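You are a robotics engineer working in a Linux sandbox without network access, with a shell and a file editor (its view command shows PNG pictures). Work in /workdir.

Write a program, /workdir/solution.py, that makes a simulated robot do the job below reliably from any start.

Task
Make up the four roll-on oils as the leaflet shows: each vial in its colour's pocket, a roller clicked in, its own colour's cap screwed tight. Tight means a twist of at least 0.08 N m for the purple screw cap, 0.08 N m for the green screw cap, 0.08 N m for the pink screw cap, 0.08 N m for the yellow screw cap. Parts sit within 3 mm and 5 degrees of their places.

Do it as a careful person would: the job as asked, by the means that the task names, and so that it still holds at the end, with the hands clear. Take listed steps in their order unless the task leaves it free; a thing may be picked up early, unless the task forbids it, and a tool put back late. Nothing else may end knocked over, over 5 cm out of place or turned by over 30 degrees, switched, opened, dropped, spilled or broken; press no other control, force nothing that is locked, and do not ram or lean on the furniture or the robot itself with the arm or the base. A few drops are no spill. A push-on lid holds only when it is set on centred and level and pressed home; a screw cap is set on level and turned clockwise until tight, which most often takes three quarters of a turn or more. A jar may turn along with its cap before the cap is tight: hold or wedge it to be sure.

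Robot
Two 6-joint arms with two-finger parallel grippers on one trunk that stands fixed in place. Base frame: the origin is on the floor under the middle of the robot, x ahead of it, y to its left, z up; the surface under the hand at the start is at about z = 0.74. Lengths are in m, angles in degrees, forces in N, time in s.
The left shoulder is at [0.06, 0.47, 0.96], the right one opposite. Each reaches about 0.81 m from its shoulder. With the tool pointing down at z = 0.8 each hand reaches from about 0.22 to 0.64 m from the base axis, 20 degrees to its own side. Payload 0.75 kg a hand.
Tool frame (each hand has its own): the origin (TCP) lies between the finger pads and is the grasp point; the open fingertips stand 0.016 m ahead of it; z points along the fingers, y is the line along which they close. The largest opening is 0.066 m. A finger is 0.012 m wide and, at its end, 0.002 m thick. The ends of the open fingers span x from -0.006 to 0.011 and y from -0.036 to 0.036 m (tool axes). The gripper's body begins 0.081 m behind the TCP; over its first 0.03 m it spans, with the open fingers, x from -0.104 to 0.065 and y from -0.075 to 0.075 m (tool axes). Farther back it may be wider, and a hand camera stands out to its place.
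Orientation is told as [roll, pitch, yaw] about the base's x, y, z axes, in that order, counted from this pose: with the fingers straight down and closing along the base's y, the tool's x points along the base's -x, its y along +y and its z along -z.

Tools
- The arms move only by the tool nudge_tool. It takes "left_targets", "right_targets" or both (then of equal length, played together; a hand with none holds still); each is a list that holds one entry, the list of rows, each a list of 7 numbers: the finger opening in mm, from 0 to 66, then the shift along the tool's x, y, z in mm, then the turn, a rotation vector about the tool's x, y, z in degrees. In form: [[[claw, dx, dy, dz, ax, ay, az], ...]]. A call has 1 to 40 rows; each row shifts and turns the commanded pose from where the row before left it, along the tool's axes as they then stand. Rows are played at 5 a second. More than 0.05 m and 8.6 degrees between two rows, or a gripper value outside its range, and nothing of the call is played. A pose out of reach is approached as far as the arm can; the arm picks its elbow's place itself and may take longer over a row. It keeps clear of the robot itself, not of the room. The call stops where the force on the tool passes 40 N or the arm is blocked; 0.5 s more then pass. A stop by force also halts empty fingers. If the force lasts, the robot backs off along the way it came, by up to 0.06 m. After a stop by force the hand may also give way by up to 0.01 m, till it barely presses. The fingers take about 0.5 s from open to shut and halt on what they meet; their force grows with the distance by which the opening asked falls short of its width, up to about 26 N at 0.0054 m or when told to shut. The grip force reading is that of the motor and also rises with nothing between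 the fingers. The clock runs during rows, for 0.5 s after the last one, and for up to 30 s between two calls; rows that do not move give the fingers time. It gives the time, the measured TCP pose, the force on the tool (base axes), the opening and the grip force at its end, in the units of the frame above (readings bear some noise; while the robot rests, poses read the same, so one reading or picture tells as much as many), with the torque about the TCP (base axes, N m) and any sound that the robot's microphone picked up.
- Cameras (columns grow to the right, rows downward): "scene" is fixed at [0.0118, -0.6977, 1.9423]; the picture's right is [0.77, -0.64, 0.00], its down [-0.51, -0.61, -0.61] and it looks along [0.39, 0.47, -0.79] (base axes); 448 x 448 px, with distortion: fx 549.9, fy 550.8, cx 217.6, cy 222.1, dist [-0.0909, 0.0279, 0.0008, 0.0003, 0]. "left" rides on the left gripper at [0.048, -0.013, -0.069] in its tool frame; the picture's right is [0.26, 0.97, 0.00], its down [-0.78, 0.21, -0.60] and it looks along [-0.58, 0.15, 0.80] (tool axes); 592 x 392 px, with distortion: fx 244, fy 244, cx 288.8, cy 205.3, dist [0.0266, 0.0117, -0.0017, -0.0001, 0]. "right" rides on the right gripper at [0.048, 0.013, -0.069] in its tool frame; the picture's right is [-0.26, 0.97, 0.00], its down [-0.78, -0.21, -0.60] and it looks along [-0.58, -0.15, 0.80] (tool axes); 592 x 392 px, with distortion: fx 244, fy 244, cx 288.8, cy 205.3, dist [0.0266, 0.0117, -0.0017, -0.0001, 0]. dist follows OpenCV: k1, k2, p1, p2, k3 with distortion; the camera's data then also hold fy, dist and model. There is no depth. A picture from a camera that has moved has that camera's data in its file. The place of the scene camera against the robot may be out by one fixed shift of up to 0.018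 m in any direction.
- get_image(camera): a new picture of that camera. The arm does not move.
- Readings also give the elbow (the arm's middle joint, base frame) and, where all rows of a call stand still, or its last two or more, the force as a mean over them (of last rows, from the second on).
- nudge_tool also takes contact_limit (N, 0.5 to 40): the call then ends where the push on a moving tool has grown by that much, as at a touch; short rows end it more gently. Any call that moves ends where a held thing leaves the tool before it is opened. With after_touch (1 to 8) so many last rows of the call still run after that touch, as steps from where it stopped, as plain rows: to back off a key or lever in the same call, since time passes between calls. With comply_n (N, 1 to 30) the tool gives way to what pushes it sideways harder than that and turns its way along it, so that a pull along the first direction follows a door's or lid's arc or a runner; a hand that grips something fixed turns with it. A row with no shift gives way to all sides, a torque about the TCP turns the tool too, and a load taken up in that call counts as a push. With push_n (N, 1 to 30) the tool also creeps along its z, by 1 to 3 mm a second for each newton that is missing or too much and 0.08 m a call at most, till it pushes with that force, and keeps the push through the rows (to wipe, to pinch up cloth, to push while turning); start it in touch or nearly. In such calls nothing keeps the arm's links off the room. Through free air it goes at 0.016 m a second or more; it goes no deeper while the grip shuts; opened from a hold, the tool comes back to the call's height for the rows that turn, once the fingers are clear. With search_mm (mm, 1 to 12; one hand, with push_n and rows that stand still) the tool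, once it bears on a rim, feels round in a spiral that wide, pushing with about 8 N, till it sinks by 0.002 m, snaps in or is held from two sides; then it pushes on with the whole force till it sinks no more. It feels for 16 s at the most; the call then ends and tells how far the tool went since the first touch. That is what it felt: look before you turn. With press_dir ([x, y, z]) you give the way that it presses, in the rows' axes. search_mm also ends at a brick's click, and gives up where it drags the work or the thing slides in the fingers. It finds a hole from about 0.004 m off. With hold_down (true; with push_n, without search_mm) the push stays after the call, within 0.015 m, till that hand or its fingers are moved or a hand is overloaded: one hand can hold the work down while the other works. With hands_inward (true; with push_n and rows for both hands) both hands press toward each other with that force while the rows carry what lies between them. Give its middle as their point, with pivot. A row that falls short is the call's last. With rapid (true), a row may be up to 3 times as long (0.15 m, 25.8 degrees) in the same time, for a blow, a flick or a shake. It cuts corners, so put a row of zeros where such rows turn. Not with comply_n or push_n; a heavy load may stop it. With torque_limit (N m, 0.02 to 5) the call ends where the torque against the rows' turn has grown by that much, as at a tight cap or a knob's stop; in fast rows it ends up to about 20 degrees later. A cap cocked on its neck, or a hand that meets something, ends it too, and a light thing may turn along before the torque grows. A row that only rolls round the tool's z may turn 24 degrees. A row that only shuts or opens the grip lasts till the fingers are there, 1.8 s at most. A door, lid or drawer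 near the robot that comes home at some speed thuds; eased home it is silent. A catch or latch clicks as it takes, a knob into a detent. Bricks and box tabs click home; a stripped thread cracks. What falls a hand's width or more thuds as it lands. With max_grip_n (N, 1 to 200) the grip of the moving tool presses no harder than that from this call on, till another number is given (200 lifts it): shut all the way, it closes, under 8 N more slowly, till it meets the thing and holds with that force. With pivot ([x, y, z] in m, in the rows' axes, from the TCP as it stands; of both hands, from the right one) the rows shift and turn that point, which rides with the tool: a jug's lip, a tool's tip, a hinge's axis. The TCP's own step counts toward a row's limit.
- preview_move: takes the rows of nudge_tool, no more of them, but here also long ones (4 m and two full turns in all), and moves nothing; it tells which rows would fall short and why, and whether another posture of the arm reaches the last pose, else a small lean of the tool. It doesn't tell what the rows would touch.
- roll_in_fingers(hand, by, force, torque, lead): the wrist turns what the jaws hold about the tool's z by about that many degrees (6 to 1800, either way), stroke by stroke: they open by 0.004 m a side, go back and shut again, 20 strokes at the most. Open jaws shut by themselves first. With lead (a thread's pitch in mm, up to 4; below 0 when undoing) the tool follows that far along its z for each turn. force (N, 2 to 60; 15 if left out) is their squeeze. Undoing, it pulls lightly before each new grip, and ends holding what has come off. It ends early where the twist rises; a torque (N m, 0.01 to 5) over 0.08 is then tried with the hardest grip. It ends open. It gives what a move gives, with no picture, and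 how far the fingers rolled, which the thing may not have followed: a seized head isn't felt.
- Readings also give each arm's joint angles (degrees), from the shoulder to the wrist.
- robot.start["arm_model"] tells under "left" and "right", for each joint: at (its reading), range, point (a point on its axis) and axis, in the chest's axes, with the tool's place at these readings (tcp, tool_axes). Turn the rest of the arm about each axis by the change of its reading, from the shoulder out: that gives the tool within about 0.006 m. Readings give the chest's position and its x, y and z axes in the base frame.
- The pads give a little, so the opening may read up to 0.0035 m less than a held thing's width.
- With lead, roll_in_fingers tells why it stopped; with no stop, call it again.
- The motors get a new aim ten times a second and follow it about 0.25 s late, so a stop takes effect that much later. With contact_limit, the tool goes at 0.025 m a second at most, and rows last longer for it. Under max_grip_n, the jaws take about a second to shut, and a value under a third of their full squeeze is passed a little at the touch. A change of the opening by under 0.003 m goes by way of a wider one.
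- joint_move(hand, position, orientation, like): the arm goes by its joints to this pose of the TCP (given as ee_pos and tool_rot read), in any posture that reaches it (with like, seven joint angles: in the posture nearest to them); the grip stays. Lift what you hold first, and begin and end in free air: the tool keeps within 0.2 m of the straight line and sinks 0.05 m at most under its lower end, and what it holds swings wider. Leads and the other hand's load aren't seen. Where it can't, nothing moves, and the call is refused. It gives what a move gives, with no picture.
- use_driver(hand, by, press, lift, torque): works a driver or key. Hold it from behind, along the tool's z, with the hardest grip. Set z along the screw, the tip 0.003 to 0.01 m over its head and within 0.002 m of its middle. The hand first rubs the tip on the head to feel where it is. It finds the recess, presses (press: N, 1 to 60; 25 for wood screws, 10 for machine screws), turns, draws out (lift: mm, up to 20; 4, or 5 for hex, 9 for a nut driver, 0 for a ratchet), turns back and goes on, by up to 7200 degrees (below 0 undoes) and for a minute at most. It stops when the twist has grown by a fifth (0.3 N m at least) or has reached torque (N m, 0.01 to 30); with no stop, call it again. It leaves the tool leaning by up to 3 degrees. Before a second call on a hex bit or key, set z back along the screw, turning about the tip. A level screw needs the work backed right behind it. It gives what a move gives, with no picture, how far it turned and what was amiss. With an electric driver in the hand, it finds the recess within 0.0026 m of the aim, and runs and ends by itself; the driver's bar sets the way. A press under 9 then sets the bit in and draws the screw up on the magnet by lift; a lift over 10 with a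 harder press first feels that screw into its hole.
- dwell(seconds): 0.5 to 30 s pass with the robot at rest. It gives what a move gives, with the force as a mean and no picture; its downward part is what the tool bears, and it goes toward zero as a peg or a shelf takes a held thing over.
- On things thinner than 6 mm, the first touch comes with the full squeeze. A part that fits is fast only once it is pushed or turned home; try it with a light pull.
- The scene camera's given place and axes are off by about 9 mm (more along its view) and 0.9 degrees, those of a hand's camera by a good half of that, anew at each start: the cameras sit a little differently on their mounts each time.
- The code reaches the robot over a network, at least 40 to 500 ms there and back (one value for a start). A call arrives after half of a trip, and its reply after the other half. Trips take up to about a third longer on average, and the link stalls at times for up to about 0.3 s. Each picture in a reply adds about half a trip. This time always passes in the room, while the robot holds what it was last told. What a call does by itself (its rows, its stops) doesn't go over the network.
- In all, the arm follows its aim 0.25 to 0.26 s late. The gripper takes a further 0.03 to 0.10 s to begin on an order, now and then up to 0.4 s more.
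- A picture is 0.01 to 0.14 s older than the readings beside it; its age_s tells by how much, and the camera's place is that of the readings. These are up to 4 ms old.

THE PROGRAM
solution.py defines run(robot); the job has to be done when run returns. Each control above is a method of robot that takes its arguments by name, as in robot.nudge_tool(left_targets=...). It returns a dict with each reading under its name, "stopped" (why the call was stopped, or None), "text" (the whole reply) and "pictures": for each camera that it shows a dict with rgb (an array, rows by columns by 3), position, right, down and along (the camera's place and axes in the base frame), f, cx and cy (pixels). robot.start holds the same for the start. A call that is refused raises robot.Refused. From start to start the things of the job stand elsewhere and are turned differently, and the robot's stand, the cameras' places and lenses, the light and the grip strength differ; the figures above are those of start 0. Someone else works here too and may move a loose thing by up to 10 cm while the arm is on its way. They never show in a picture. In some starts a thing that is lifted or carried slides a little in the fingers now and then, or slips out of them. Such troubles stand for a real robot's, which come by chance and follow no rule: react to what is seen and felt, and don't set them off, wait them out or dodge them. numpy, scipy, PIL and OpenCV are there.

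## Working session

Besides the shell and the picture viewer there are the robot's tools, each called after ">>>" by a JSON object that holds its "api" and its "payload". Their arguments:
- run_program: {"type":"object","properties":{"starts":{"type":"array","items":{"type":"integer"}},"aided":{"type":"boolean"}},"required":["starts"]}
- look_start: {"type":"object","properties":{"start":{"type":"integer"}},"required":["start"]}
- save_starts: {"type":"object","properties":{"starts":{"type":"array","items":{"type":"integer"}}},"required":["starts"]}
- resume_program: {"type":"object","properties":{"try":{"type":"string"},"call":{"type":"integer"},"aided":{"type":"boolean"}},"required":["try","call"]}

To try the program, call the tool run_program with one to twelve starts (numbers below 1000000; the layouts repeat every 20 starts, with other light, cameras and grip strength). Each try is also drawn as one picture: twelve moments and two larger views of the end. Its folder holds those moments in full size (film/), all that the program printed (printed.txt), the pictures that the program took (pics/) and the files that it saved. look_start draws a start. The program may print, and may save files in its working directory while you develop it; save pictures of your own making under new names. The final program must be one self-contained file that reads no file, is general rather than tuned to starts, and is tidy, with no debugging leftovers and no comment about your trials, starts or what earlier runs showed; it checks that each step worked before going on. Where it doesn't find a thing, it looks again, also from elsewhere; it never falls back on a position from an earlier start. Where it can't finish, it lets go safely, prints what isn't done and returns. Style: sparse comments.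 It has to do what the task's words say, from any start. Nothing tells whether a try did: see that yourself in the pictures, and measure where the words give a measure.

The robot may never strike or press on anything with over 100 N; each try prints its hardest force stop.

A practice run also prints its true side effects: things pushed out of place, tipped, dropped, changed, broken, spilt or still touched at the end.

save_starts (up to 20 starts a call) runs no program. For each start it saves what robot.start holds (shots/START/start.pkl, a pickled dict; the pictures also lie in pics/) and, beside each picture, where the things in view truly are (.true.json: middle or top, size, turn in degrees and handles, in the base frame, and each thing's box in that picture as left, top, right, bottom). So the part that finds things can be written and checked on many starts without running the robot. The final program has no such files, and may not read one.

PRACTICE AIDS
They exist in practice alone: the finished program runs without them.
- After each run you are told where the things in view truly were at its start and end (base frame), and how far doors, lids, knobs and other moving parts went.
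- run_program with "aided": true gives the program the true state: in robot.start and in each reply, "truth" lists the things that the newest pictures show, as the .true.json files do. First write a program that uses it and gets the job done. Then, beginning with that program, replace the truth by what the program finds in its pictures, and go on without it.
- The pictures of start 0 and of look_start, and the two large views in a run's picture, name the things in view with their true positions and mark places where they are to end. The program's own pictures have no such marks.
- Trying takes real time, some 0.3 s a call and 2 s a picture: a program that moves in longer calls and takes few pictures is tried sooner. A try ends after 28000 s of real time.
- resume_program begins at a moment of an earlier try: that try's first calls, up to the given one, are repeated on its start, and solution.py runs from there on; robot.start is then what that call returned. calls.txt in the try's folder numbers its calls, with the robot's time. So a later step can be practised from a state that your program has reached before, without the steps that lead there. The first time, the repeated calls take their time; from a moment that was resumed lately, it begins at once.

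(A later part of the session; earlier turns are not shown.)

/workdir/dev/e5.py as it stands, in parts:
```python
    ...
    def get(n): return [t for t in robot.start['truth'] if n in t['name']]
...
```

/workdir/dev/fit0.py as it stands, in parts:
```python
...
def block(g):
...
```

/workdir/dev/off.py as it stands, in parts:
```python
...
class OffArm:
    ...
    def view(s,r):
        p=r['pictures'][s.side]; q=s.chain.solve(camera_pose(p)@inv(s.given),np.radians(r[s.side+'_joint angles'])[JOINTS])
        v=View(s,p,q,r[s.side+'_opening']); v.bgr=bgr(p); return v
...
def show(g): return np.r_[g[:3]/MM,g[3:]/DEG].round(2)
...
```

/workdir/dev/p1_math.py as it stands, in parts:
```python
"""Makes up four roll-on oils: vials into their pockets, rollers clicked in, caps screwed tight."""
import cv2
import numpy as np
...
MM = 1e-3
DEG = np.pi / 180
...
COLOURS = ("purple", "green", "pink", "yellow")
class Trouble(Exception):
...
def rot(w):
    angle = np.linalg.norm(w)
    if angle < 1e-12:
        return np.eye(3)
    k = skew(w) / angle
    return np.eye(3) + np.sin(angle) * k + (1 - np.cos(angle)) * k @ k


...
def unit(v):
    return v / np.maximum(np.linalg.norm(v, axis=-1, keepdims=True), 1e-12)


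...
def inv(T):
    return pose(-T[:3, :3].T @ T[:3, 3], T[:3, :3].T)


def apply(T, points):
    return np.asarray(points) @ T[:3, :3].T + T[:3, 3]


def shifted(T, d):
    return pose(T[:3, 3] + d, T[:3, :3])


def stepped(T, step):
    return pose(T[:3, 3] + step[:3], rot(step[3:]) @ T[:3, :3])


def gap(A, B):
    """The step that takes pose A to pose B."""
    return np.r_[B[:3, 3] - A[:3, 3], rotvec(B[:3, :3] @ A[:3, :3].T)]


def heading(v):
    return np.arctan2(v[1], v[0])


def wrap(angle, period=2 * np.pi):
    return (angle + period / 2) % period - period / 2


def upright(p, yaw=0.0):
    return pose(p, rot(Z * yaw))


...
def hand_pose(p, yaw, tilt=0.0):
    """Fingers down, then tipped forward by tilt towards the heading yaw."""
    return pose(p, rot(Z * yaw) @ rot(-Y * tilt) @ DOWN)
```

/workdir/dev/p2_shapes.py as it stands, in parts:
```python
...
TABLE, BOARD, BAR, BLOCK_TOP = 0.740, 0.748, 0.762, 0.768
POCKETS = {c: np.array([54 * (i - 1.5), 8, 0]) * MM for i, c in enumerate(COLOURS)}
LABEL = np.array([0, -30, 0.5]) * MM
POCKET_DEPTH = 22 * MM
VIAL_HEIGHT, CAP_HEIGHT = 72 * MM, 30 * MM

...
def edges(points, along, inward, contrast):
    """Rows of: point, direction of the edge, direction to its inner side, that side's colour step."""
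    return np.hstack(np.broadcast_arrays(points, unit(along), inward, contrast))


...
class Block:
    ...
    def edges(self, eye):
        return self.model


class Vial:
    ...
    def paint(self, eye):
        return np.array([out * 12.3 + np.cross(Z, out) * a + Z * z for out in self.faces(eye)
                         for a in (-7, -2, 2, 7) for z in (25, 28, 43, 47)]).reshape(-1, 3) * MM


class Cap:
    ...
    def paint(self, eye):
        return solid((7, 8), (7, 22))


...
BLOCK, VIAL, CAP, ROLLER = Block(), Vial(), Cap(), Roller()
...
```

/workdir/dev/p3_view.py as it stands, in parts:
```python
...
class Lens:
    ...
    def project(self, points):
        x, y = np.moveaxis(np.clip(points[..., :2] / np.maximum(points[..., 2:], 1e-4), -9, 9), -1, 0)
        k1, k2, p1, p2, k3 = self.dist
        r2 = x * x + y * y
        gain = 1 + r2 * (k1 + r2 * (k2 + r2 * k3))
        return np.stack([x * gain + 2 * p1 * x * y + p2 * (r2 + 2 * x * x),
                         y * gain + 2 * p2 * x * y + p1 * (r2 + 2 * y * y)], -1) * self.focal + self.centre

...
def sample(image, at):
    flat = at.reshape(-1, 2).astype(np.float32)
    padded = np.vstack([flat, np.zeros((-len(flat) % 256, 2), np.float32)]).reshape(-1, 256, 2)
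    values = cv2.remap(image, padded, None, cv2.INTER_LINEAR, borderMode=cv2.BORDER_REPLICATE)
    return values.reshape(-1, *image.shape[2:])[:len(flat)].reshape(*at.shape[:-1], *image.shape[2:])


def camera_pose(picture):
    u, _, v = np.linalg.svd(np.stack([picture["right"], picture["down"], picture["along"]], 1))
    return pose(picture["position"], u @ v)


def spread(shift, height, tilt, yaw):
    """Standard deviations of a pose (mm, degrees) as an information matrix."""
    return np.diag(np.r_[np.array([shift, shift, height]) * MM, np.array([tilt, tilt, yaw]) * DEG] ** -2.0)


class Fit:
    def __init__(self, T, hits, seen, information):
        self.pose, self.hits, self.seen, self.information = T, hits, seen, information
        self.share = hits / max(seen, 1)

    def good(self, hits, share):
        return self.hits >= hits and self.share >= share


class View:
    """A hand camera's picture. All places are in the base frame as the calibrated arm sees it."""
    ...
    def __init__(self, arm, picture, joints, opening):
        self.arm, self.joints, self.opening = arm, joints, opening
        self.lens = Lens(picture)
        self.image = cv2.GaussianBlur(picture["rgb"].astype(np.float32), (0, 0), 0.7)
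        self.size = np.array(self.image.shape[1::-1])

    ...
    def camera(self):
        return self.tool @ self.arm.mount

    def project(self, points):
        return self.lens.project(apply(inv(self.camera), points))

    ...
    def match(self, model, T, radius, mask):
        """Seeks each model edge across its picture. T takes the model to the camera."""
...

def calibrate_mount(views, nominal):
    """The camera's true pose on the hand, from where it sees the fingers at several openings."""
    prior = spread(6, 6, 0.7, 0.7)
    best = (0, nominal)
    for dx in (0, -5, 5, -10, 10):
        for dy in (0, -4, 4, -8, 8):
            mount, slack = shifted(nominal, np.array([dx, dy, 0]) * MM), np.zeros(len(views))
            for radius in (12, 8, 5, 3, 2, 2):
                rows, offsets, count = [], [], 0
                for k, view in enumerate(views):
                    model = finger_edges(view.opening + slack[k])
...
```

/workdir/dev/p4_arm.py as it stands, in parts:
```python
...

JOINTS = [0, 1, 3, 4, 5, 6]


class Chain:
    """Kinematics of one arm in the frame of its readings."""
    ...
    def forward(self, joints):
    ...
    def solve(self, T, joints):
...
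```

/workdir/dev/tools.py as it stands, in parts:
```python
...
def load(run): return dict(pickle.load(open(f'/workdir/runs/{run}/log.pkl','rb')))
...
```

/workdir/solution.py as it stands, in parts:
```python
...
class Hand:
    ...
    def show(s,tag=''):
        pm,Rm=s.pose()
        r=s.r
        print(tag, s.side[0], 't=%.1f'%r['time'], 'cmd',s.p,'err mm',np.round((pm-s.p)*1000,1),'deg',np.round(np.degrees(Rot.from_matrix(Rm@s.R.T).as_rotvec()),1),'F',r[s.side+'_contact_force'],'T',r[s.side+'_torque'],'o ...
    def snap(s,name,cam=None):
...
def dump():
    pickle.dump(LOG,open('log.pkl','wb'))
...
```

View /workdir/my/a.png

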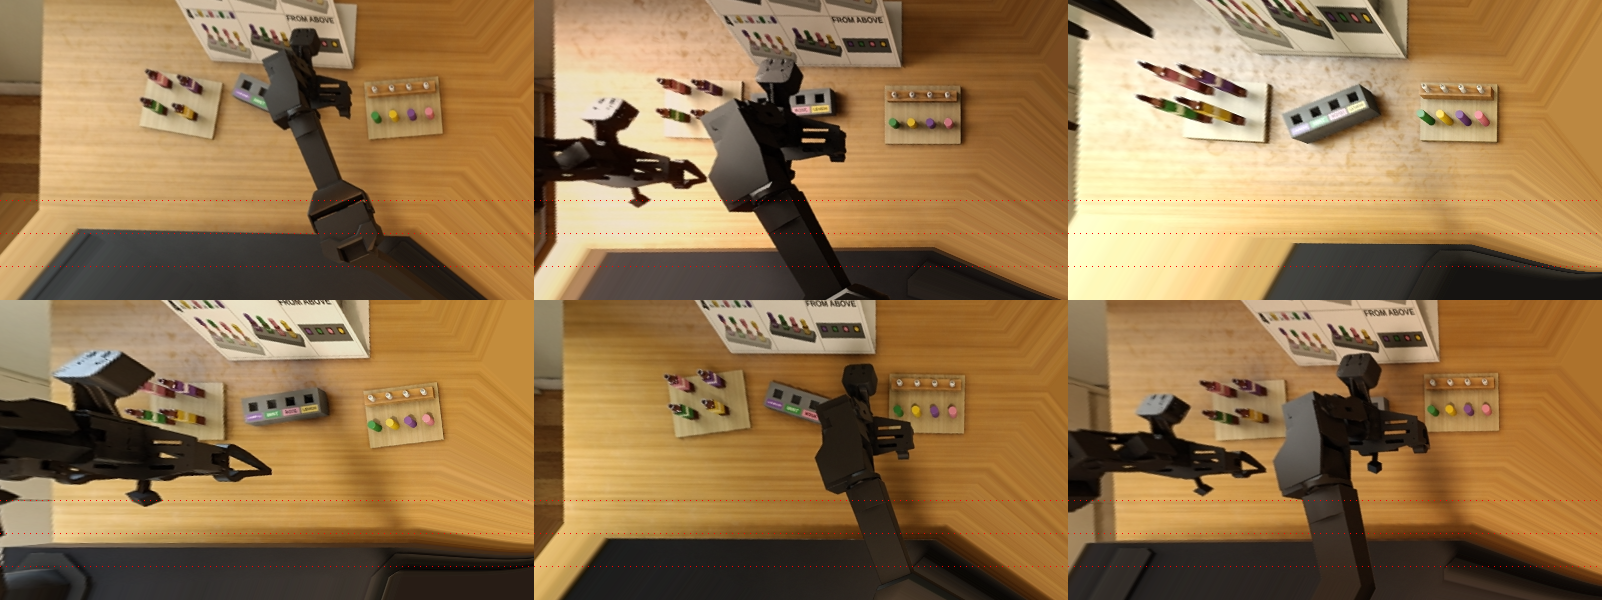

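```bash
cd /workdir; cat >> dev/p4_arm.py <<'EOF'


class Arm:
    """One arm with its hand camera. Its poses are true ones, as far as the pictures have calibrated it."""
    # The joints are springs with friction: how far a command leads its joint as that falls or rises.
    LEAD = np.radians([[-0.18, -2.45, -0.75, -0.15, -0.21, -0.17], [0.16, -0.15, 0.0, 0.15, 0.21, 0.17]])
    STIFFNESS = np.array([43, 265, 106, 10.4, 37, 10.4])

    def __init__(self, robot, side):
        self.robot, self.side = robot, side
        self.chain = Chain(robot.start, side)
        self.offsets, self.doubt = np.zeros(6), np.diag(np.radians([1.0, 0.8, 1.0, 2.5, 2.5, 2.5]) ** 2)
        self.calibrated_at = self.chain.at
        self.lead = self.LEAD.copy()
        self.white = np.ones(3, np.float32)
        self.grip, self.command = OPEN, None
        self.read(robot.start)
        self.given_mount = inv(self.chain.forward(self.joints)[0]) @ camera_pose(robot.start["pictures"][side])
        self.mount = self.given_mount

    def read(self, reply):
        self.reply = reply
        R = Rotation.from_euler("xyz", self.reading("tool_rot"), degrees=True).as_matrix() @ DOWN
        coarse = np.radians(self.reading("joint angles"))[JOINTS]
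        fine = self.chain.solve(pose(self.reading("ee_pos"), R), coarse)
        self.joints = coarse if fine is None else fine
        self.opening = float(self.reading("opening"))
        return reply

    def reading(self, name):
        return np.array(self.reply[f"{self.side}_{name}"])

    def true_pose(self, joints):
        return self.chain.forward(joints + self.offsets)[0]

    @property
    def pose(self):
        return self.true_pose(self.joints)

    def joints_for(self, T, near):
        joints = self.chain.solve(T, near + self.offsets)
        if joints is None or np.abs(joints - self.offsets - near).max() > 1:
            raise Trouble(f"the {self.side} arm cannot reach {np.round(T[:3, 3], 3)}")
        return joints - self.offsets

    def spare_reach(self, T):
        return WRIST_REACH - np.linalg.norm(apply(T, -Z * WRIST_LENGTH) - self.chain.shoulder)

    def facing(self, p):
        return heading(p - self.chain.shoulder)

    def look(self):
        picture = self.robot.get_image(camera=self.side)["pictures"][self.side]
        joints = self.chain.solve(camera_pose(picture) @ inv(self.given_mount), self.joints)
        self.joints = self.joints if joints is None else joints
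        return View(self, picture, self.joints, self.opening)

    def calibrate(self, view, fit, height, noise):
        """Updates the joint offsets from a fit of something that stands upright at a known height."""
        moved = np.abs(view.joints - self.calibrated_at).sum()
        self.doubt = self.doubt + np.diag(np.radians([0.1, 0.1, 0.1, 0.4, 0.4, 0.4]) ** 2) * moved
        self.calibrated_at = view.joints
        T, J = self.chain.forward(view.joints + self.offsets)
        H = np.vstack([J[2] + np.cross(J[3:].T, fit.pose[:3, 3] - T[:3, 3])[:, 2], J[3], J[4]])
        miss = np.r_[height - fit.pose[2, 3], np.cross(fit.pose[:3, 2], Z)[:2]]
        R = np.linalg.inv(fit.information + LOOSE)[2:5, 2:5] + np.linalg.inv(noise)[2:5, 2:5]
        gain = self.doubt @ H.T @ np.linalg.inv(H @ self.doubt @ H.T + R)
        note("calibrate", self.side, "miss", show3(miss), "sd", show3(np.sqrt(np.diag(H @ self.doubt @ H.T))), "offsets", np.degrees(self.offsets + gain @ miss))
        self.offsets = self.offsets + gain @ miss
        self.doubt = self.doubt - gain @ H @ self.doubt
        return view.tool @ inv(T) @ fit.pose

    def resync(self):
        """Makes the commanded pose known: rows count from it, and no reading tells it."""
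        T = self.chain.forward(self.joints + self.lead.mean(0))[0]
        angles = Rotation.from_matrix(T[:3, :3] @ DOWN).as_euler("xyz", degrees=True)
        self.read(self.robot.joint_move(hand=self.side, position=T[:3, 3].tolist(), orientation=angles.tolist(),
                                        like=self.reading("joint angles").tolist()))
        self.command = T

    def play(self, commands, **options):
        """Plays one row for each of these joint commands."""
        rows = []
        for joints in commands:
            T = self.chain.forward(joints)[0]
            step = gap(self.command, T)
            count = int(max(np.linalg.norm(step[:3]) / 0.048, np.linalg.norm(step[3:]) / (8.3 * DEG))) + 1
            for _ in range(count):
                row = np.r_[step[:3] @ self.command[:3, :3] / MM, step[3:] @ self.command[:3, :3] / DEG] / count
                rows.append([self.grip / MM, *row.tolist()])
                self.command = stepped(self.command, step / count)
        for first in range(0, len(rows), 40):
            self.read(self.robot.nudge_tool(**{self.side + "_targets": [rows[first:first + 40]]}, **options))
            if self.reply["stopped"]:
                note("STOPPED", self.side, self.reply["text"][:600])
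                stopped = self.reply["stopped"]
                self.resync()
                raise Trouble(f"the {self.side} arm was stopped: {stopped}")

    def commands(self, path, forces=None):
        """The commands that take the joints along a path against friction and these forces."""
        rising, out = np.full(6, 0.5), []
        for k, (before, joints) in enumerate(zip(path, path[1:])):
            rising = np.where(np.abs(joints - before) > 0.004 * DEG, joints > before, rising)
            lead = self.lead[0] + rising * (self.lead[1] - self.lead[0])
            if forces is not None:
                lead = lead + self.chain.forward(joints + self.offsets)[1][:3].T @ forces[k] / self.STIFFNESS
            out += [before + lead] * (k == 0) + [joints + lead]
        return out, rising

    def path(self, stops, pace):
        """Joints along straight lines through these poses, a row apart, gently begun and ended."""
        poses = [self.pose, *stops]
        steps = [gap(a, b) for a, b in zip(poses, poses[1:])]
        ends = np.cumsum([max(np.linalg.norm(s[:3]), np.linalg.norm(s[3:]) * 0.25, 1e-9) for s in steps])
        count = int(np.ceil(1.25 * ends[-1] / pace))
        share = np.arange(1, count + 1) / count
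        path = [self.joints]
        for at in (share - 0.25 * np.sin(2 * np.pi * share) / (2 * np.pi)) * ends[-1]:
            k = min(np.searchsorted(ends, at), len(steps) - 1)
            path.append(self.joints_for(stepped(poses[k], steps[k] * np.interp(at, np.r_[0, ends][k:k + 2], [0, 1])),
                                        path[-1]))
        return path

    def move(self, *stops, pace=30 * MM, learn=True):
        path = self.path(stops, pace)
        commands, rising = self.commands(path)
        self.play(commands + commands[-1:] * 3 + [path[-1] + self.lead.mean(0)])
        miss = path[-1] - self.joints
        note("move", self.side, "miss", show(gap(stops[-1], self.pose)), np.degrees(miss), rising, level=2)
        if learn:
            self.lead += 0.7 * np.clip(miss, -0.2 * DEG, 0.2 * DEG) * np.array([rising == 0, rising == 1])
            self.lead = np.clip(self.lead, self.LEAD - 0.6 * DEG, self.LEAD + 0.6 * DEG)

    def settle(self, *stops, pace=30 * MM, within=0.35 * MM):
        self.move(*stops, pace=pace)
        for _ in range(4):
            miss = gap(self.pose, stops[-1])
            if max(np.linalg.norm(miss[:2]), abs(miss[2]) / 2, np.linalg.norm(miss[3:]) * 0.06) < within:
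                break
            self.move(stops[-1], pace=5 * MM)

    def relax(self, rows=2, **options):
        self.play([self.joints + self.lead.mean(0)] * rows, **options)

    def set_grip(self, opening, rows=4, **options):
        self.grip = opening
        self.relax(rows, **options)
EOF
python3 - <<'EOF'
s=open('/workdir/dev/p4_arm.py').read()
s=s.replace("JOINTS = [0, 1, 3, 4, 5, 6]\n","JOINTS = [0, 1, 3, 4, 5, 6]\nOPEN = 66 * MM\nWRIST_LENGTH, WRIST_REACH = 0.2, 0.595\n")
open('/workdir/dev/p4_arm.py','w').write(s)
EOF
cat > dev/b8.py <<'EOF'
exec(open('/workdir/dev/off.py').read())
L=load('005_start8')
print([(t['centre'],t['yaw']) for t in L['r0']['truth'] if 'block' in t['name']])
t=[t for t in L['r0']['truth'] if 'block' in t['name']][0]
for c in (.06,.08,.1,.117):
    p=np.array(t['centre'][:2]); th=t['yaw']*DEG
    A=lambda: p+rot(Z*th)[:2,:2]@[.081,.008]
    goal=np.array([.387,-.089])+rot(Z*-149*DEG)[:2,:2]@[.081,.008]
    for k in range(100):
        u=(goal-A())/(100-k); r=A()-p
        v=(c*c*u+r*(r@u))/(c*c+r@r); p=p+v; th+=(r[0]*v[1]-r[1]*v[0])/c/c
    print(c,p,th/DEG,goal)
EOF
python3 dev/b8.py
```

```text
[([0.387, -0.089, 0.754], -149.0)]
0.06 [ 0.39 -0.09] -149.0 [ 0.32 -0.14]
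0.08 [ 0.39 -0.09] -149.0 [ 0.32 -0.14]
0.1 [ 0.39 -0.09] -149.0 [ 0.32 -0.14]
0.117 [ 0.39 -0.09] -149.0 [ 0.32 -0.14]
```

```bash
cd /workdir; ls shots/8 shots/8/pics; python3 - <<'EOF'
exec(open('/workdir/dev/off.py').read())
f=glob.glob('shots/8/**/*scene*.true.json',recursive=True)[0]
J=json.load(open(f)); J=J if isinstance(J,list) else J.get('things',J)
t=[t for t in J if 'block' in t['name']][0]; print(t)
for c in (.06,.08,.1,.117):
    p=np.array(t['centre'][:2]); th=t['yaw']*DEG
    A=lambda: p+rot(Z*th)[:2,:2]@[.081,.008]
    goal=np.array([.387,-.089])+rot(Z*-149*DEG)[:2,:2]@[.081,.008]
    for k in range(100):
        u=(goal-A())/(100-k); r=A()-p
        v=(c*c*u+r*(r@u))/(c*c+r@r); p=p+v; th+=(r[0]*v[1]-r[1]*v[0])/c/c
    print(c,p,th/DEG,goal)
EOF
```

```text
shots/8:
pics
start.pkl

shots/8/pics:
000_left.json
000_left.png
000_left.true.json
000_right.json
000_right.png
000_right.true.json
000_scene.json
000_scene.png
000_scene.true.json
{'name': 'slate filling block', 'centre': [0.572, -0.056, 0.754], 'size': [0.224, 0.072, 0.028], 'yaw': -82.0, 'tilt': 0, 'foot_top_z': [0.74, 0.768], 'box': [192, 202, 266, 273]}
0.06 [ 0.4  -0.11] -168.42465252199332 [ 0.32 -0.14]
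0.08 [ 0.39 -0.1 ] -158.88813382781902 [ 0.32 -0.14]
0.1 [ 0.39 -0.09] -147.96884547297833 [ 0.32 -0.14]
0.117 [ 0.38 -0.08] -138.83251173820196 [ 0.32 -0.14]
```

```bash
cd /workdir; python3 - <<'EOF'
s=open('dev/p3_view.py').read()
s=s.replace('''class Fit:''','''LOOSE = spread(15, 15, 8, 15)
HUES = {"purple": (280, 32), "green": (125, 45), "pink": (343, 22), "yellow": (50, 16)}


def tint(rgb, colour):
    """How much each pixel looks like this colour, from 0 to 1."""
    if colour == "white":
        return rgb.min(-1) / (rgb.max(-1) + 10)
    hue, saturation, value = np.moveaxis(cv2.cvtColor(rgb / 255, cv2.COLOR_RGB2HSV), 2, 0)
    middle, width = HUES[colour]
    bounds = {"pink": (0.08, 0.2, 0.55, 0.75), "yellow": (0.55, 0.8, 2, 3)}.get(colour, (0.12, 0.3, 2, 3))
    return (np.exp(-(wrap(hue - middle, 360) / width) ** 4) * np.interp(saturation, bounds, [0, 1, 1, 0])
            * np.interp(value, [0.1, 0.22], [0, 1])).astype(np.float32)


class Fit:''')
s=s.replace('picture["rgb"].astype(np.float32), (0, 0), 0.7)','picture["rgb"].astype(np.float32) * arm.white, (0, 0), 0.7)')
s=s.replace('''

def calibrate_mount''','''
    def search(self, shape, guess, scatter, prior, mask, tries=8, above=-1.0):
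        """The best fit from several beginnings round the guess."""
        steps = np.random.default_rng(0).normal(size=(tries, 6)) * np.diag(scatter) ** -0.5
        best = Fit(guess, 0, 0, np.zeros((6, 6)))
        for step in [np.zeros(6), *steps]:
            fit = self.fit(shape, guess, prior, mask, (9, 6, 4, 3, 2, 2), stepped(guess, step), above)
            if fit.hits * fit.share > best.hits * best.share:
                best = fit
            if best.good(40, 0.88):
                break
        return best

    def spots(self, colour, height, radius, mask, count=4):
        """Places at this height over the table where the picture has blobs of that colour and size."""
        cell = 2 * MM
        grid = np.stack([*np.meshgrid(np.arange(0.15, 0.72, cell), np.arange(-0.7, 0.6, cell))], -1)
        grid = np.dstack([grid, np.full(grid.shape[:2], height)])
        local = apply(inv(self.camera), grid)
        at = self.lens.project(local)
        free = (self.free(at, mask) & (local[..., 2] > 0.03) & (local[..., 2] < 0.45)).astype(np.float32)
        plane = sample(tint(self.image, colour), at) * free
        inner, outer = (cv2.GaussianBlur(plane, (0, 0), k * radius / cell)
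                        / (cv2.GaussianBlur(free, (0, 0), k * radius / cell) + 0.05) for k in (0.7, 1.8))
        score = (inner - outer) * free
        peaks = np.argwhere((score == cv2.dilate(score, np.ones((9, 9), np.uint8))) & (score > 0.04))
        return [grid[i, j] for i, j in sorted(peaks, key=lambda ij: -score[tuple(ij)])[:count]]

    def median(self, points, mask):
        at = self.project(points)
        at = at[self.free(at, mask)]
        return np.median(sample(self.image, at), 0) if len(at) > 3 else None

    def colour_of(self, shape, T, mask):
        rgb = self.median(apply(T, shape.paint(apply(inv(T), self.camera[:3, 3]))), mask)
        if rgb is None:
            return None
        hue, saturation, _ = cv2.cvtColor(np.float32([[rgb / 255]]), cv2.COLOR_RGB2HSV)[0, 0]
        colour = min(COLOURS, key=lambda c: abs(wrap(hue - HUES[c][0], 360)) / HUES[c][1] ** 0.5)
        return colour if saturation > (0.55 if colour == "yellow" else 0.15) else None


def calibrate_mount''')
open('dev/p3_view.py','w').write(s)

s=open('dev/p4_arm.py').read()
a=s.index('    def calibrate('); b=s.index('    def resync(')
s=s[:a]+'''    def levelling(self, joints, p):
        """How the seen height and tilt of a thing at p follow the joint offsets."""
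        moved = np.abs(joints - self.calibrated_at).sum()
        self.doubt = self.doubt + np.diag(np.radians([0.1, 0.1, 0.1, 0.4, 0.4, 0.4]) ** 2) * moved
        self.calibrated_at = joints
        T, J = self.chain.forward(joints + self.offsets)
        return np.vstack([J[2] + np.cross(J[3:].T, p - T[:3, 3])[:, 2], J[3], J[4]])

    def prior(self, view, p, shift, height, tilt, yaw):
        """What is known beforehand of the seen pose of a thing that stands at p."""
        H = self.levelling(view.joints, p)
        covariance = np.linalg.inv(spread(shift, height, tilt, yaw))
        covariance[2:5, 2:5] += H @ self.doubt @ H.T
        return np.linalg.inv(covariance)

    def calibrate(self, view, fit, height, noise):
        """Updates the joint offsets from a thing that stands upright at this height. Gives its corrected pose."""
        H, before = self.levelling(view.joints, fit.pose[:3, 3]), view.tool
        miss = np.r_[height - fit.pose[2, 3], np.cross(fit.pose[:3, 2], Z)[:2]]
        R = (np.linalg.inv(fit.information + LOOSE) + np.linalg.inv(noise))[2:5, 2:5]
        gain = self.doubt @ H.T @ np.linalg.inv(H @ self.doubt @ H.T + R)
        note("   calibrate", self.side, "miss", show3(miss), "sd", show3(np.sqrt(np.diag(H @ self.doubt @ H.T))), show3(np.sqrt(np.diag(R))), "offsets", np.degrees(self.offsets + gain @ miss))
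        self.offsets = self.offsets + gain @ miss
        self.doubt = self.doubt - gain @ H @ self.doubt
        return view.tool @ inv(before) @ fit.pose

'''+s[b:]
s=s.replace('''    def relax(self''','''    def haul(self, stops):
        """Moves against a steady drag, which it learns from how far it falls short."""
        load = np.zeros(6)
        for T in stops:
            path = self.path([T], 12 * MM)
            commands = self.commands(path)[0]
            self.play([joints + load for joints in commands + commands[-1:] * 3])
            load += 0.8 * (path[-1] - self.joints)
            note("haul", show(gap(T, self.pose)), np.degrees(load), self.reading("contact_force"))
            if np.abs(load).max() > 12 * DEG:
                break
        self.relax(4)

    def relax(self''')
open('dev/p4_arm.py','w').write(s)
EOF
cat > dev/p5_job.py <<'EOF'


# ---------------------------------------------------------------- the job

FINGERTIP = np.array([3.7, 0, 15]) * MM
VIAL_TILT = 25 * DEG
RESTS = {"left": hand_pose([0.38, 0.33, 0.95], -20 * DEG), "right": hand_pose([0.38, -0.36, 0.95], 15 * DEG)}


def aimed(p, yaw, tilt, point=np.zeros(3)):
    """The hand's pose that has this point of the tool frame at p."""
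    return hand_pose(p, yaw, tilt) @ pose(-point)


def backed(T, distance):
    return T @ pose(-Z * distance)


def raised(T, z):
    return shifted(T, Z * (z - T[2, 3]))


def levelled(T, z):
    return upright([T[0, 3], T[1, 3], z], heading(T[:3, 0]))


def turned_near(T, yaw):
    """The same square thing, with its x on the face nearest to that heading."""
    return upright(T[:3, 3], yaw + wrap(heading(T[:3, 0]) - yaw, np.pi / 2))


def dragged(block, point, goal):
    """Where the block ends when this point of it is pulled straight to the goal."""
    centre, yaw = block[:3, 3], heading(block[:3, 0])
    for left in range(20, 0, -1):
        lever = rot(Z * yaw) @ point
        pull = (goal - centre - lever) * [1, 1, 0] / left
        slide = (0.1 ** 2 * pull + lever * (lever @ pull)) / (0.1 ** 2 + lever @ lever)
        centre, yaw = centre + slide, yaw + (lever[0] * slide[1] - lever[1] * slide[0]) / 0.1 ** 2
    return upright(centre, yaw)


class Job:
    def __init__(self, robot):
        self.robot = robot
        self.left, self.right = Arm(robot, "left"), Arm(robot, "right")
        self.block = None
        self.vials, self.rollers, self.caps = set(), set(), set()

    # ------------------------------------------------------------ seeing

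    def wake(self, arm):
        arm.resync()
        self.rest(arm)
        best = (0, arm.mount)
        for shift in (0, 0.05, -0.05):
            arm.move(shifted(RESTS[arm.side], X * shift))
            views = []
            for opening in (42 * MM, OPEN):
                arm.set_grip(opening)
                views.append(arm.look())
            best = max(best, calibrate_mount(views, arm.given_mount), key=lambda found: found[0])
            if best[0] > 0.8:
                break
        note("mount", arm.side, best[0], show(gap(arm.given_mount, best[1])))
        arm.mount = best[1]

    def rest(self, arm):
        arm.move(raised(arm.pose, max(arm.pose[2, 3], 0.9)), RESTS[arm.side])

    def seat(self, colour):
        return self.block @ pose(POCKETS[colour] - Z * POCKET_DEPTH)

    def fitted_parts(self):
        if self.block is None:
            return []
        return ([(VIAL, self.seat(c)) for c in self.vials]
                + [(ROLLER, shifted(self.seat(c), Z * VIAL_HEIGHT)) for c in self.rollers]
                + [(CAP, shifted(self.seat(c), Z * CAP_SEAT)) for c in self.caps])

    def stand(self, view, shape, fit, height, noise, mask, above=-1.0):
        """Calibrates the arm on an upright thing and gives that thing's pose."""
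        free = view.fit(shape, fit.pose, LOOSE, mask, (2, 2), above=above)
        T = view.arm.calibrate(view, free, height, noise)
        return view.fit(shape, levelled(T, height), noise @ spread(1e4, 1e3, 1 / DEG, 1e3), mask, (2, 2), T, above).pose

    def block_guesses(self, view, mask):
        guesses = []
        for height, offset in ((BLOCK_TOP, LABEL), (BLOCK_TOP + 18 * MM, np.zeros(3))):
            spots = {c: view.spots(c, height, 12 * MM, mask) for c in COLOURS}
            for first, second in itertools.combinations(COLOURS, 2):
                span = np.linalg.norm(POCKETS[second] - POCKETS[first])
                for a, b in itertools.product(spots[first], spots[second]):
                    if abs(np.linalg.norm(b - a) - span) < 0.012 + 0.1 * span:
                        T = upright((a + b) / 2, heading(b - a)) @ pose(-(POCKETS[first] + POCKETS[second]) / 2 - offset)
                        misses = [min([np.linalg.norm(p - apply(T, POCKETS[c] + offset)) for p in spots[c]] + [0.02])
                                  for c in COLOURS]
                        guesses.append((sum(misses), levelled(T, BLOCK_TOP)))
            if not self.vials:
                break
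        return [T for _, T in sorted(guesses, key=lambda guess: guess[0])[:5]]

    def see_block(self, view, held=()):
        """Finds the block in a picture, where it was or anywhere else."""
        arm, clear = view.arm, view.mask(held)
        for attempt in range(2):
            guesses = self.block_guesses(view, clear) if attempt else [self.block] * (self.block is not None)
            for guess in guesses:
                known, self.block = self.block, guess
                mask = view.mask([*held, *self.fitted_parts()])
                self.block = known
                prior = arm.prior(view, guess[:3, 3], 15, 1, 0.5, 8)
                fit = view.search(BLOCK, guess, arm.prior(view, guess[:3, 3], 4, 1, 0.5, 2), prior, mask, 10)
                note("  block", attempt, fit.hits, fit.seen, show(gap(guess, fit.pose)))
                if fit.good(50, 0.62):
                    self.block = levelled(self.stand(view, BLOCK, fit, BLOCK_TOP, spread(1, 0.3, 0.1, 1), mask), BLOCK_TOP)
                    mark(view, "block", [(BLOCK, self.block)], mask)
                    grey = view.median(apply(self.block, np.linspace([-0.1, 0.028, 0], [0.1, 0.028, 0], 40)), mask)
                    if grey is not None and not held and 30 < grey.min() and grey.max() < 235:
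                        arm.white = (arm.white * grey.mean() / grey).astype(np.float32)
                    return True
        mark(view, "no block", [], clear)
        return False

    def overview(self, arm, p, distance=0.17):
        """Takes a picture of this place on the table from a pose that the arm reaches."""
        for tilt in np.radians([12, 18, 24, 30, 36, 42, 48]):
            T = backed(hand_pose(p, arm.facing(p), tilt), distance)
            T = shifted(T, T[:3, 0] * 0.015)
            if arm.spare_reach(T) > 0.01:
                break
        arm.move(raised(arm.pose, max(arm.pose[2, 3], 0.89)), raised(T, max(T[2, 3], 0.89)))
        return arm.look()

    def find_block(self, arm):
        places = [[0.57, -0.07], [0.4, -0.07], [0.55, -0.18], [0.55, 0.04], [0.33, -0.17], [0.33, 0.04]]
        for place in [self.block[:2, 3]] * 1 + places if self.block is not None else places:
            if self.see_block(self.overview(arm, np.r_[place, BLOCK_TOP])):
                return
        raise Trouble("the block is not to be seen")

    # ------------------------------------------------------------ the block

    def spare_room(self, block):
        """By how much a block that stands there is within reach for what is left to do, and on the table."""
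        spare = [apply(block, BLOCK.solids[0])[:, 0].min() - 0.215]
        for colour, pocket in POCKETS.items():
            p = apply(block, pocket)
            if colour not in self.vials:
                spare.append(self.left.spare_reach(hand_pose(p + Z * 0.11, heading(block[:3, 1]), VIAL_TILT)))
            spare.append(self.right.spare_reach(hand_pose(p + Z * 0.11, 0)))
        return min(spare)

    def poking(self, p):
        arm = self.right
        poses = (aimed(p, arm.facing(p), tilt, FINGERTIP) for tilt in np.radians(np.arange(4, 41, 4)))
        return next((T for T in poses if arm.spare_reach(backed(T, 0.05)) > 0.004 and arm.spare_reach(T) > 0.004), None)

    def plan_drag(self):
        options = []
        for colour in set(COLOURS) - self.vials:
            start = apply(self.block, POCKETS[colour])
            if self.poking(start) is not None:
                for x, y in itertools.product(np.arange(0.24, 0.5, 0.015), np.arange(-0.2, 0.05, 0.015)):
                    goal = np.array([x, y, BLOCK_TOP])
                    if colour in ("yellow", "purple") and self.poking(goal) is not None:
                        end = dragged(self.block, POCKETS[colour], goal)
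                        options.append((self.spare_room(end) - 0.01 * np.linalg.norm(goal - start), colour, goal))
        if not options:
            raise Trouble("the block is out of reach")
        return max(options, key=lambda option: option[0])

    def bring_block(self):
        """Slides the block by one of its pockets to where both arms can work on it."""
        arm = self.right
        self.find_block(arm)
        for _ in range(5):
            note("block at", self.block[:2, 3], heading(self.block[:3, 0]) / DEG, "spare", self.spare_room(self.block))
            if self.spare_room(self.block) > 0:
                return
            _, colour, goal = self.plan_drag()
            note("drag", _, colour, goal)
            start = apply(self.block, POCKETS[colour])
            arm.move(backed(self.poking(start), 0.05))
            if not self.see_block(arm.look()):
                self.find_block(arm)
                continue
            if np.linalg.norm(apply(self.block, POCKETS[colour]) - start) > 0.02:
                continue
            start = apply(self.block, POCKETS[colour])
            arm.set_grip(0)
            arm.settle(backed(self.poking(start), 0.008), pace=10 * MM, within=1 * MM)
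            start, goal = start - Z * 13 * MM, goal - Z * 13 * MM
            arm.move(self.poking(start), pace=5 * MM, learn=False)
            stops = np.linspace(start, goal, int(np.linalg.norm(goal - start) / 0.04) + 2)[1:]
            arm.haul([self.poking(p) for p in [*stops, goal, goal]])
            self.block = dragged(self.block, POCKETS[colour], apply(arm.pose, FINGERTIP))
            arm.move(backed(arm.pose, 0.05), pace=10 * MM, learn=False)
            arm.set_grip(OPEN)
            self.find_block(arm)
        raise Trouble("the block could not be brought within reach")

    # ------------------------------------------------------------ the vials

    def see_vial(self, view, colour, known=None):
        arm, mask = view.arm, view.mask(self.fitted_parts())
        guesses = [] if known is None else [known]
        for p in view.spots(colour, BOARD + 38 * MM, 13 * MM, mask, 3):
            away = unit((p - view.camera[:3, 3]) * [1, 1, 0])
            guesses += [upright(np.r_[(p + away * 10 * MM)[:2], BOARD], yaw * DEG) for yaw in (0, 30, 60)]
        best = None
        for guess in guesses:
            p = guess[:3, 3]
            fit = view.search(VIAL, guess, arm.prior(view, p, 3, 1, 0.5, 5), arm.prior(view, p, 15, 3, 0.5, 20), mask, 4)
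            if fit.good(45, 0.6) and view.colour_of(VIAL, fit.pose, mask) == colour:
                if best is None or fit.hits * fit.share > best.hits * best.share:
                    best = fit
                if best.good(60, 0.75):
                    break
        if best is None:
            mark(view, "no vial " + colour, [], mask)
            return None
        T = self.stand(view, VIAL, best, BOARD, spread(1, 1.5, 0.5, 1), mask)
        note("  vial", colour, best.hits, best.seen, T[:3, 3] * 1000, heading(T[:3, 0]) / DEG)
        mark(view, "vial " + colour, [(VIAL, T)], mask)
        return levelled(T, T[2, 3])

    def see_held(self, view, shape, held, above=-1.0):
        mask = view.mask()
        fit = view.search(shape, view.tool @ held, spread(2, 2, 3, 1), spread(4, 4, 8, 4), mask, 8, above)
        note("  held", fit.hits, fit.seen, show(gap(held, inv(view.tool) @ fit.pose)), view.opening)
        mark(view, "held", [(shape, fit.pose)], mask)
        return inv(view.tool) @ fit.pose

    def put_vial(self, colour, vial):
        arm = self.left
        grasp = None
        for back in (0.07, 0.035):
            vial = turned_near(vial, arm.facing(vial[:3, 3]))
            grasp = aimed(apply(vial, Z * 41 * MM), heading(vial[:3, 0]), VIAL_TILT, np.array([3, 0, 8]) * MM)
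            arm.grip = 46 * MM
            arm.move(backed(grasp, back))
            vial = self.see_vial(arm.look(), colour, vial)
        vial = turned_near(vial, arm.facing(vial[:3, 3]))
        grasp = aimed(apply(vial, Z * 41 * MM), heading(vial[:3, 0]), VIAL_TILT, np.array([3, 0, 8]) * MM)
        arm.settle(backed(grasp, 0.02), grasp, pace=8 * MM, within=0.6 * MM)
        held = inv(arm.pose) @ vial
        arm.set_grip(0, 6)
        note("grip", arm.opening, arm.reading("gripper_force"))
        arm.move(shifted(arm.pose, Z * 0.088), pace=15 * MM)
        held = self.see_held(arm.look(), VIAL, held)

        def over(height):
            return self.block @ pose(POCKETS[colour] + Z * height, rot(Z * np.pi / 2)) @ inv(held)

        for height in (0.066, 0.02, 0.004, 0.004):
            arm.settle(over(height), pace=25 * MM if height > 0.05 else 8 * MM)
            view = arm.look()
            held = self.see_held(view, VIAL, held)
            self.see_block(view, [(VIAL, view.tool @ held)])
            note("over", height, show(gap(over(height), arm.pose)))
        arm.move(over(-POCKET_DEPTH - 3 * MM), pace=3 * MM, learn=False)
        note("in", show(gap(over(-POCKET_DEPTH), arm.pose)), arm.reading("contact_force"))
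        view = arm.look()
        held = self.see_held(view, VIAL, held, BLOCK_TOP + 1 * MM)
        arm.set_grip(34 * MM)
        self.vials.add(colour)
        arm.move(backed(arm.pose, 0.06), pace=10 * MM)
        view = arm.look()
        self.see_block(view)
        fit = view.fit(VIAL, self.seat(colour), spread(3, 5, 2, 3), view.mask(), above=BLOCK_TOP + 1 * MM)
        note("seated", colour, fit.hits, fit.seen, show(gap(self.seat(colour), fit.pose)))
        mark(view, "seated", [(VIAL, fit.pose)], None)
        arm.move(raised(arm.pose, 0.9))

    def do(self):
        self.wake(self.left)
        self.wake(self.right)
        self.bring_block()
        self.rest(self.right)
        self.find_block(self.left)
        for colour in ("yellow", "green", "purple", "pink"):
            vial = self.see_vial(self.overview(self.left, np.array([0.575, 0.25, 0.785])), colour)
            self.put_vial(colour, vial)
        self.rest(self.left)


def run(robot):
    Job(robot).do()
EOF
sed -i 's/^import cv2$/import itertools\n\nimport cv2/' dev/p1_math.py
sed -i 's/^VIAL_HEIGHT, CAP_HEIGHT = 72 \* MM, 30 \* MM/VIAL_HEIGHT, CAP_HEIGHT, CAP_SEAT = 72 * MM, 30 * MM, 60 * MM/' dev/p2_shapes.py
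cat > dev/tail.py <<'EOF'


# ---- debugging tail
import pickle, traceback, os, time as _time
np.set_printoptions(precision=2, suppress=True, linewidth=200)
REC, NOTES, MARKS = [], [], []
def show(g): return np.r_[g[:3] / MM, g[3:] / DEG].round(2)
def show3(g): return np.r_[g[:1] / MM, g[1:] / DEG].round(2)
def note(*a, level=1):
    NOTES.append('%s%4d %s' % ('.' if level > 1 else ' ', len(REC), ' '.join(('%.4g' % x) if isinstance(x, float) else str(x) for x in a)))
def mark(view, title, items, mask):
    o = np.clip(view.image[:, :, ::-1], 0, 255).astype(np.uint8).copy()
    if mask is not None: o[(mask > 0) & (cv2.erode(mask, np.ones((3, 3))) == 0)] = (255, 255, 0)
    o = cv2.resize(o, None, fx=2, fy=2, interpolation=cv2.INTER_CUBIC)
    for sh, T in items:
        for q in view.project(apply(T, sh.edges(apply(inv(T), view.camera[:3, 3]))[:, :3])):
            if abs(q).max() < 2000: cv2.circle(o, tuple(((q + .5) * 2 - .5).round().astype(int).tolist()), 1, (255, 0, 0), -1)
    MARKS.append(('m%04d_%d_%s.jpg' % (len(REC), len(MARKS), title.replace(' ', '_')), cv2.imencode('.jpg', o)[1].tobytes()))
class Recorder:
    def __init__(s, robot): s._r = robot; s.start = robot.start; s.Refused = robot.Refused
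    def __getattr__(s, name):
        f = getattr(s._r, name)
        def call(**kw):
            r = f(**kw); REC.append((name, kw, r)); return r
        return call
_run = run
def run(robot):
    try:
        (globals().get('experiment') or _run)(Recorder(robot))
    except Exception:
        note(traceback.format_exc()); print(traceback.format_exc()[-700:])
    finally:
        open('notes.txt', 'w').write('\n'.join(NOTES) + '\n')
        pickle.dump((robot.start, REC), open('rec.pkl', 'wb'))
        pickle.dump(MARKS, open('marks.pkl', 'wb'))
EOF
cat > dev/build.py <<'EOF'
import sys,glob,re
src=''.join(open(f).read() for f in sorted(glob.glob('/workdir/dev/p[1-9]_*.py')))
if 'final' in sys.argv:
    src=''.join(l for l in src.splitlines(True) if not re.match(r'\s*(note|mark)\(',l))
else:
    src+=open('/workdir/dev/tail.py').read()
    for a in sys.argv[1:]: src+=open(a).read()
compile(src,'solution.py','exec')
open('/workdir/solution.py','w').write(src); print(len(src.splitlines()),'lines')
EOF
python3 - <<'EOF'
s=open('/workdir/dev/p5_job.py').read()
s=s.replace("return view.fit(shape, levelled(T, height), noise @ spread(1e4, 1e3, 1 / DEG, 1e3), mask, (2, 2), T, above).pose","return view.fit(shape, levelled(T, height), noise, mask, (2, 2), T, above).pose")
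s=s.replace("spread(1, 0.3, 0.1, 1)","spread(20, 0.3, 0.1, 20)").replace("spread(1, 1.5, 0.5, 1)","spread(20, 1.5, 0.5, 20)")
open('/workdir/dev/p5_job.py','w').write(s)
EOF
python3 dev/build.py
```

```text
992 lines
```

>>> {"api": "run_program", "payload": {"starts": [13], "aided": true}}

```text
start 13: the program ran to its end; ended at 63 s after 34 calls; force stops 1, the hardest at 40 N; side effects: none; picture: runs/008_start13/film.png
truly, at the start (base frame, m): slate filling block middle [0.562, -0.074, 0.754], turned -84.0 degrees; lavender oil vial middle [0.607, 0.193, 0.784], turned -99.0 degrees; mint oil vial middle [0.542, 0.294, 0.784], turned -99.0 degrees; rose oil vial middle [0.621, 0.282, 0.784], turned -99.0 degrees; lemon oil vial middle [0.528, 0.205, 0.784], turned -99.0 degrees; roller ball middle [0.606, -0.323, 0.764], turned -97.0 degrees; purple screw cap middle [0.514, -0.413, 0.763], turned -97.0 degrees; roller ball middle [0.599, -0.372, 0.764], turned -97.0 degrees; green screw cap middle [0.527, -0.31, 0.763], turned -97.0 degrees; roller ball middle [0.593, -0.422, 0.764], turned -97.0 degrees; pink screw cap middle [0.507, -0.464, 0.763], turned -97.0 degrees; roller ball middle [0.587, -0.471, 0.764], turned -97.0 degrees; yellow screw cap middle [0.52, -0.361, 0.763], turned -97.0 degrees; roller board middle [0.547, -0.391, 0.751], turned -97.0 degrees
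truly, at the end (base frame, m): slate filling block middle [0.356, -0.06, 0.754], turned -152.0 degrees; lavender oil vial middle [0.607, 0.193, 0.784], turned -99.0 degrees; mint oil vial middle [0.542, 0.294, 0.784], turned -99.0 degrees; rose oil vial middle [0.621, 0.282, 0.784], turned -99.0 degrees; lemon oil vial middle [0.528, 0.205, 0.784], turned -99.0 degrees; roller ball middle [0.606, -0.323, 0.764], turned -97.0 degrees; purple screw cap middle [0.514, -0.413, 0.763], turned -97.0 degrees; roller ball middle [0.599, -0.372, 0.764], turned -97.0 degrees; green screw cap middle [0.527, -0.31, 0.763], turned -97.0 degrees; roller ball middle [0.593, -0.422, 0.764], turned -97.0 degrees; pink screw cap middle [0.507, -0.464, 0.763], turned -97.0 degrees; roller ball middle [0.587, -0.471, 0.764], turned -97.0 degrees; yellow screw cap middle [0.52, -0.361, 0.763], turned -97.0 degrees; oil bottle board middle [0.564, 0.245, 0.744], turned -99.0 degrees; roller board middle [0.547, -0.391, 0.751], turned -97.0 degrees
ock()
    ~~~~~~~~~~~~~~~~^^
  File "solution.py", line 864, in bring_block
    arm.haul([self.poking(p) for p in [*stops, goal, goal]])
    ~~~~~~~~^^^^^^^^^^^^^^^^^^^^^^^^^^^^^^^^^^^^^^^^^^^^^^^^
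  File "solution.py", line 656, in haul
    self.play([joints + load for joints in commands + commands[-1:] * 3])
    ~~~~~~~~~^^^^^^^^^^^^^^^^^^^^^^^^^^^^^^^^^^^^^^^^^^^^^^^^^^^^^^^^^^^^
  File "solution.py", line 605, in play
    raise Trouble(f"the {self.side} arm was stopped: {stopped}")
<run_path>.Trouble: the right arm was stopped: stopped in row 10 (right hand): the force on the tool passed its limit at 40 N (the readings are from after the stop); the commanded pose is now the measured one
```

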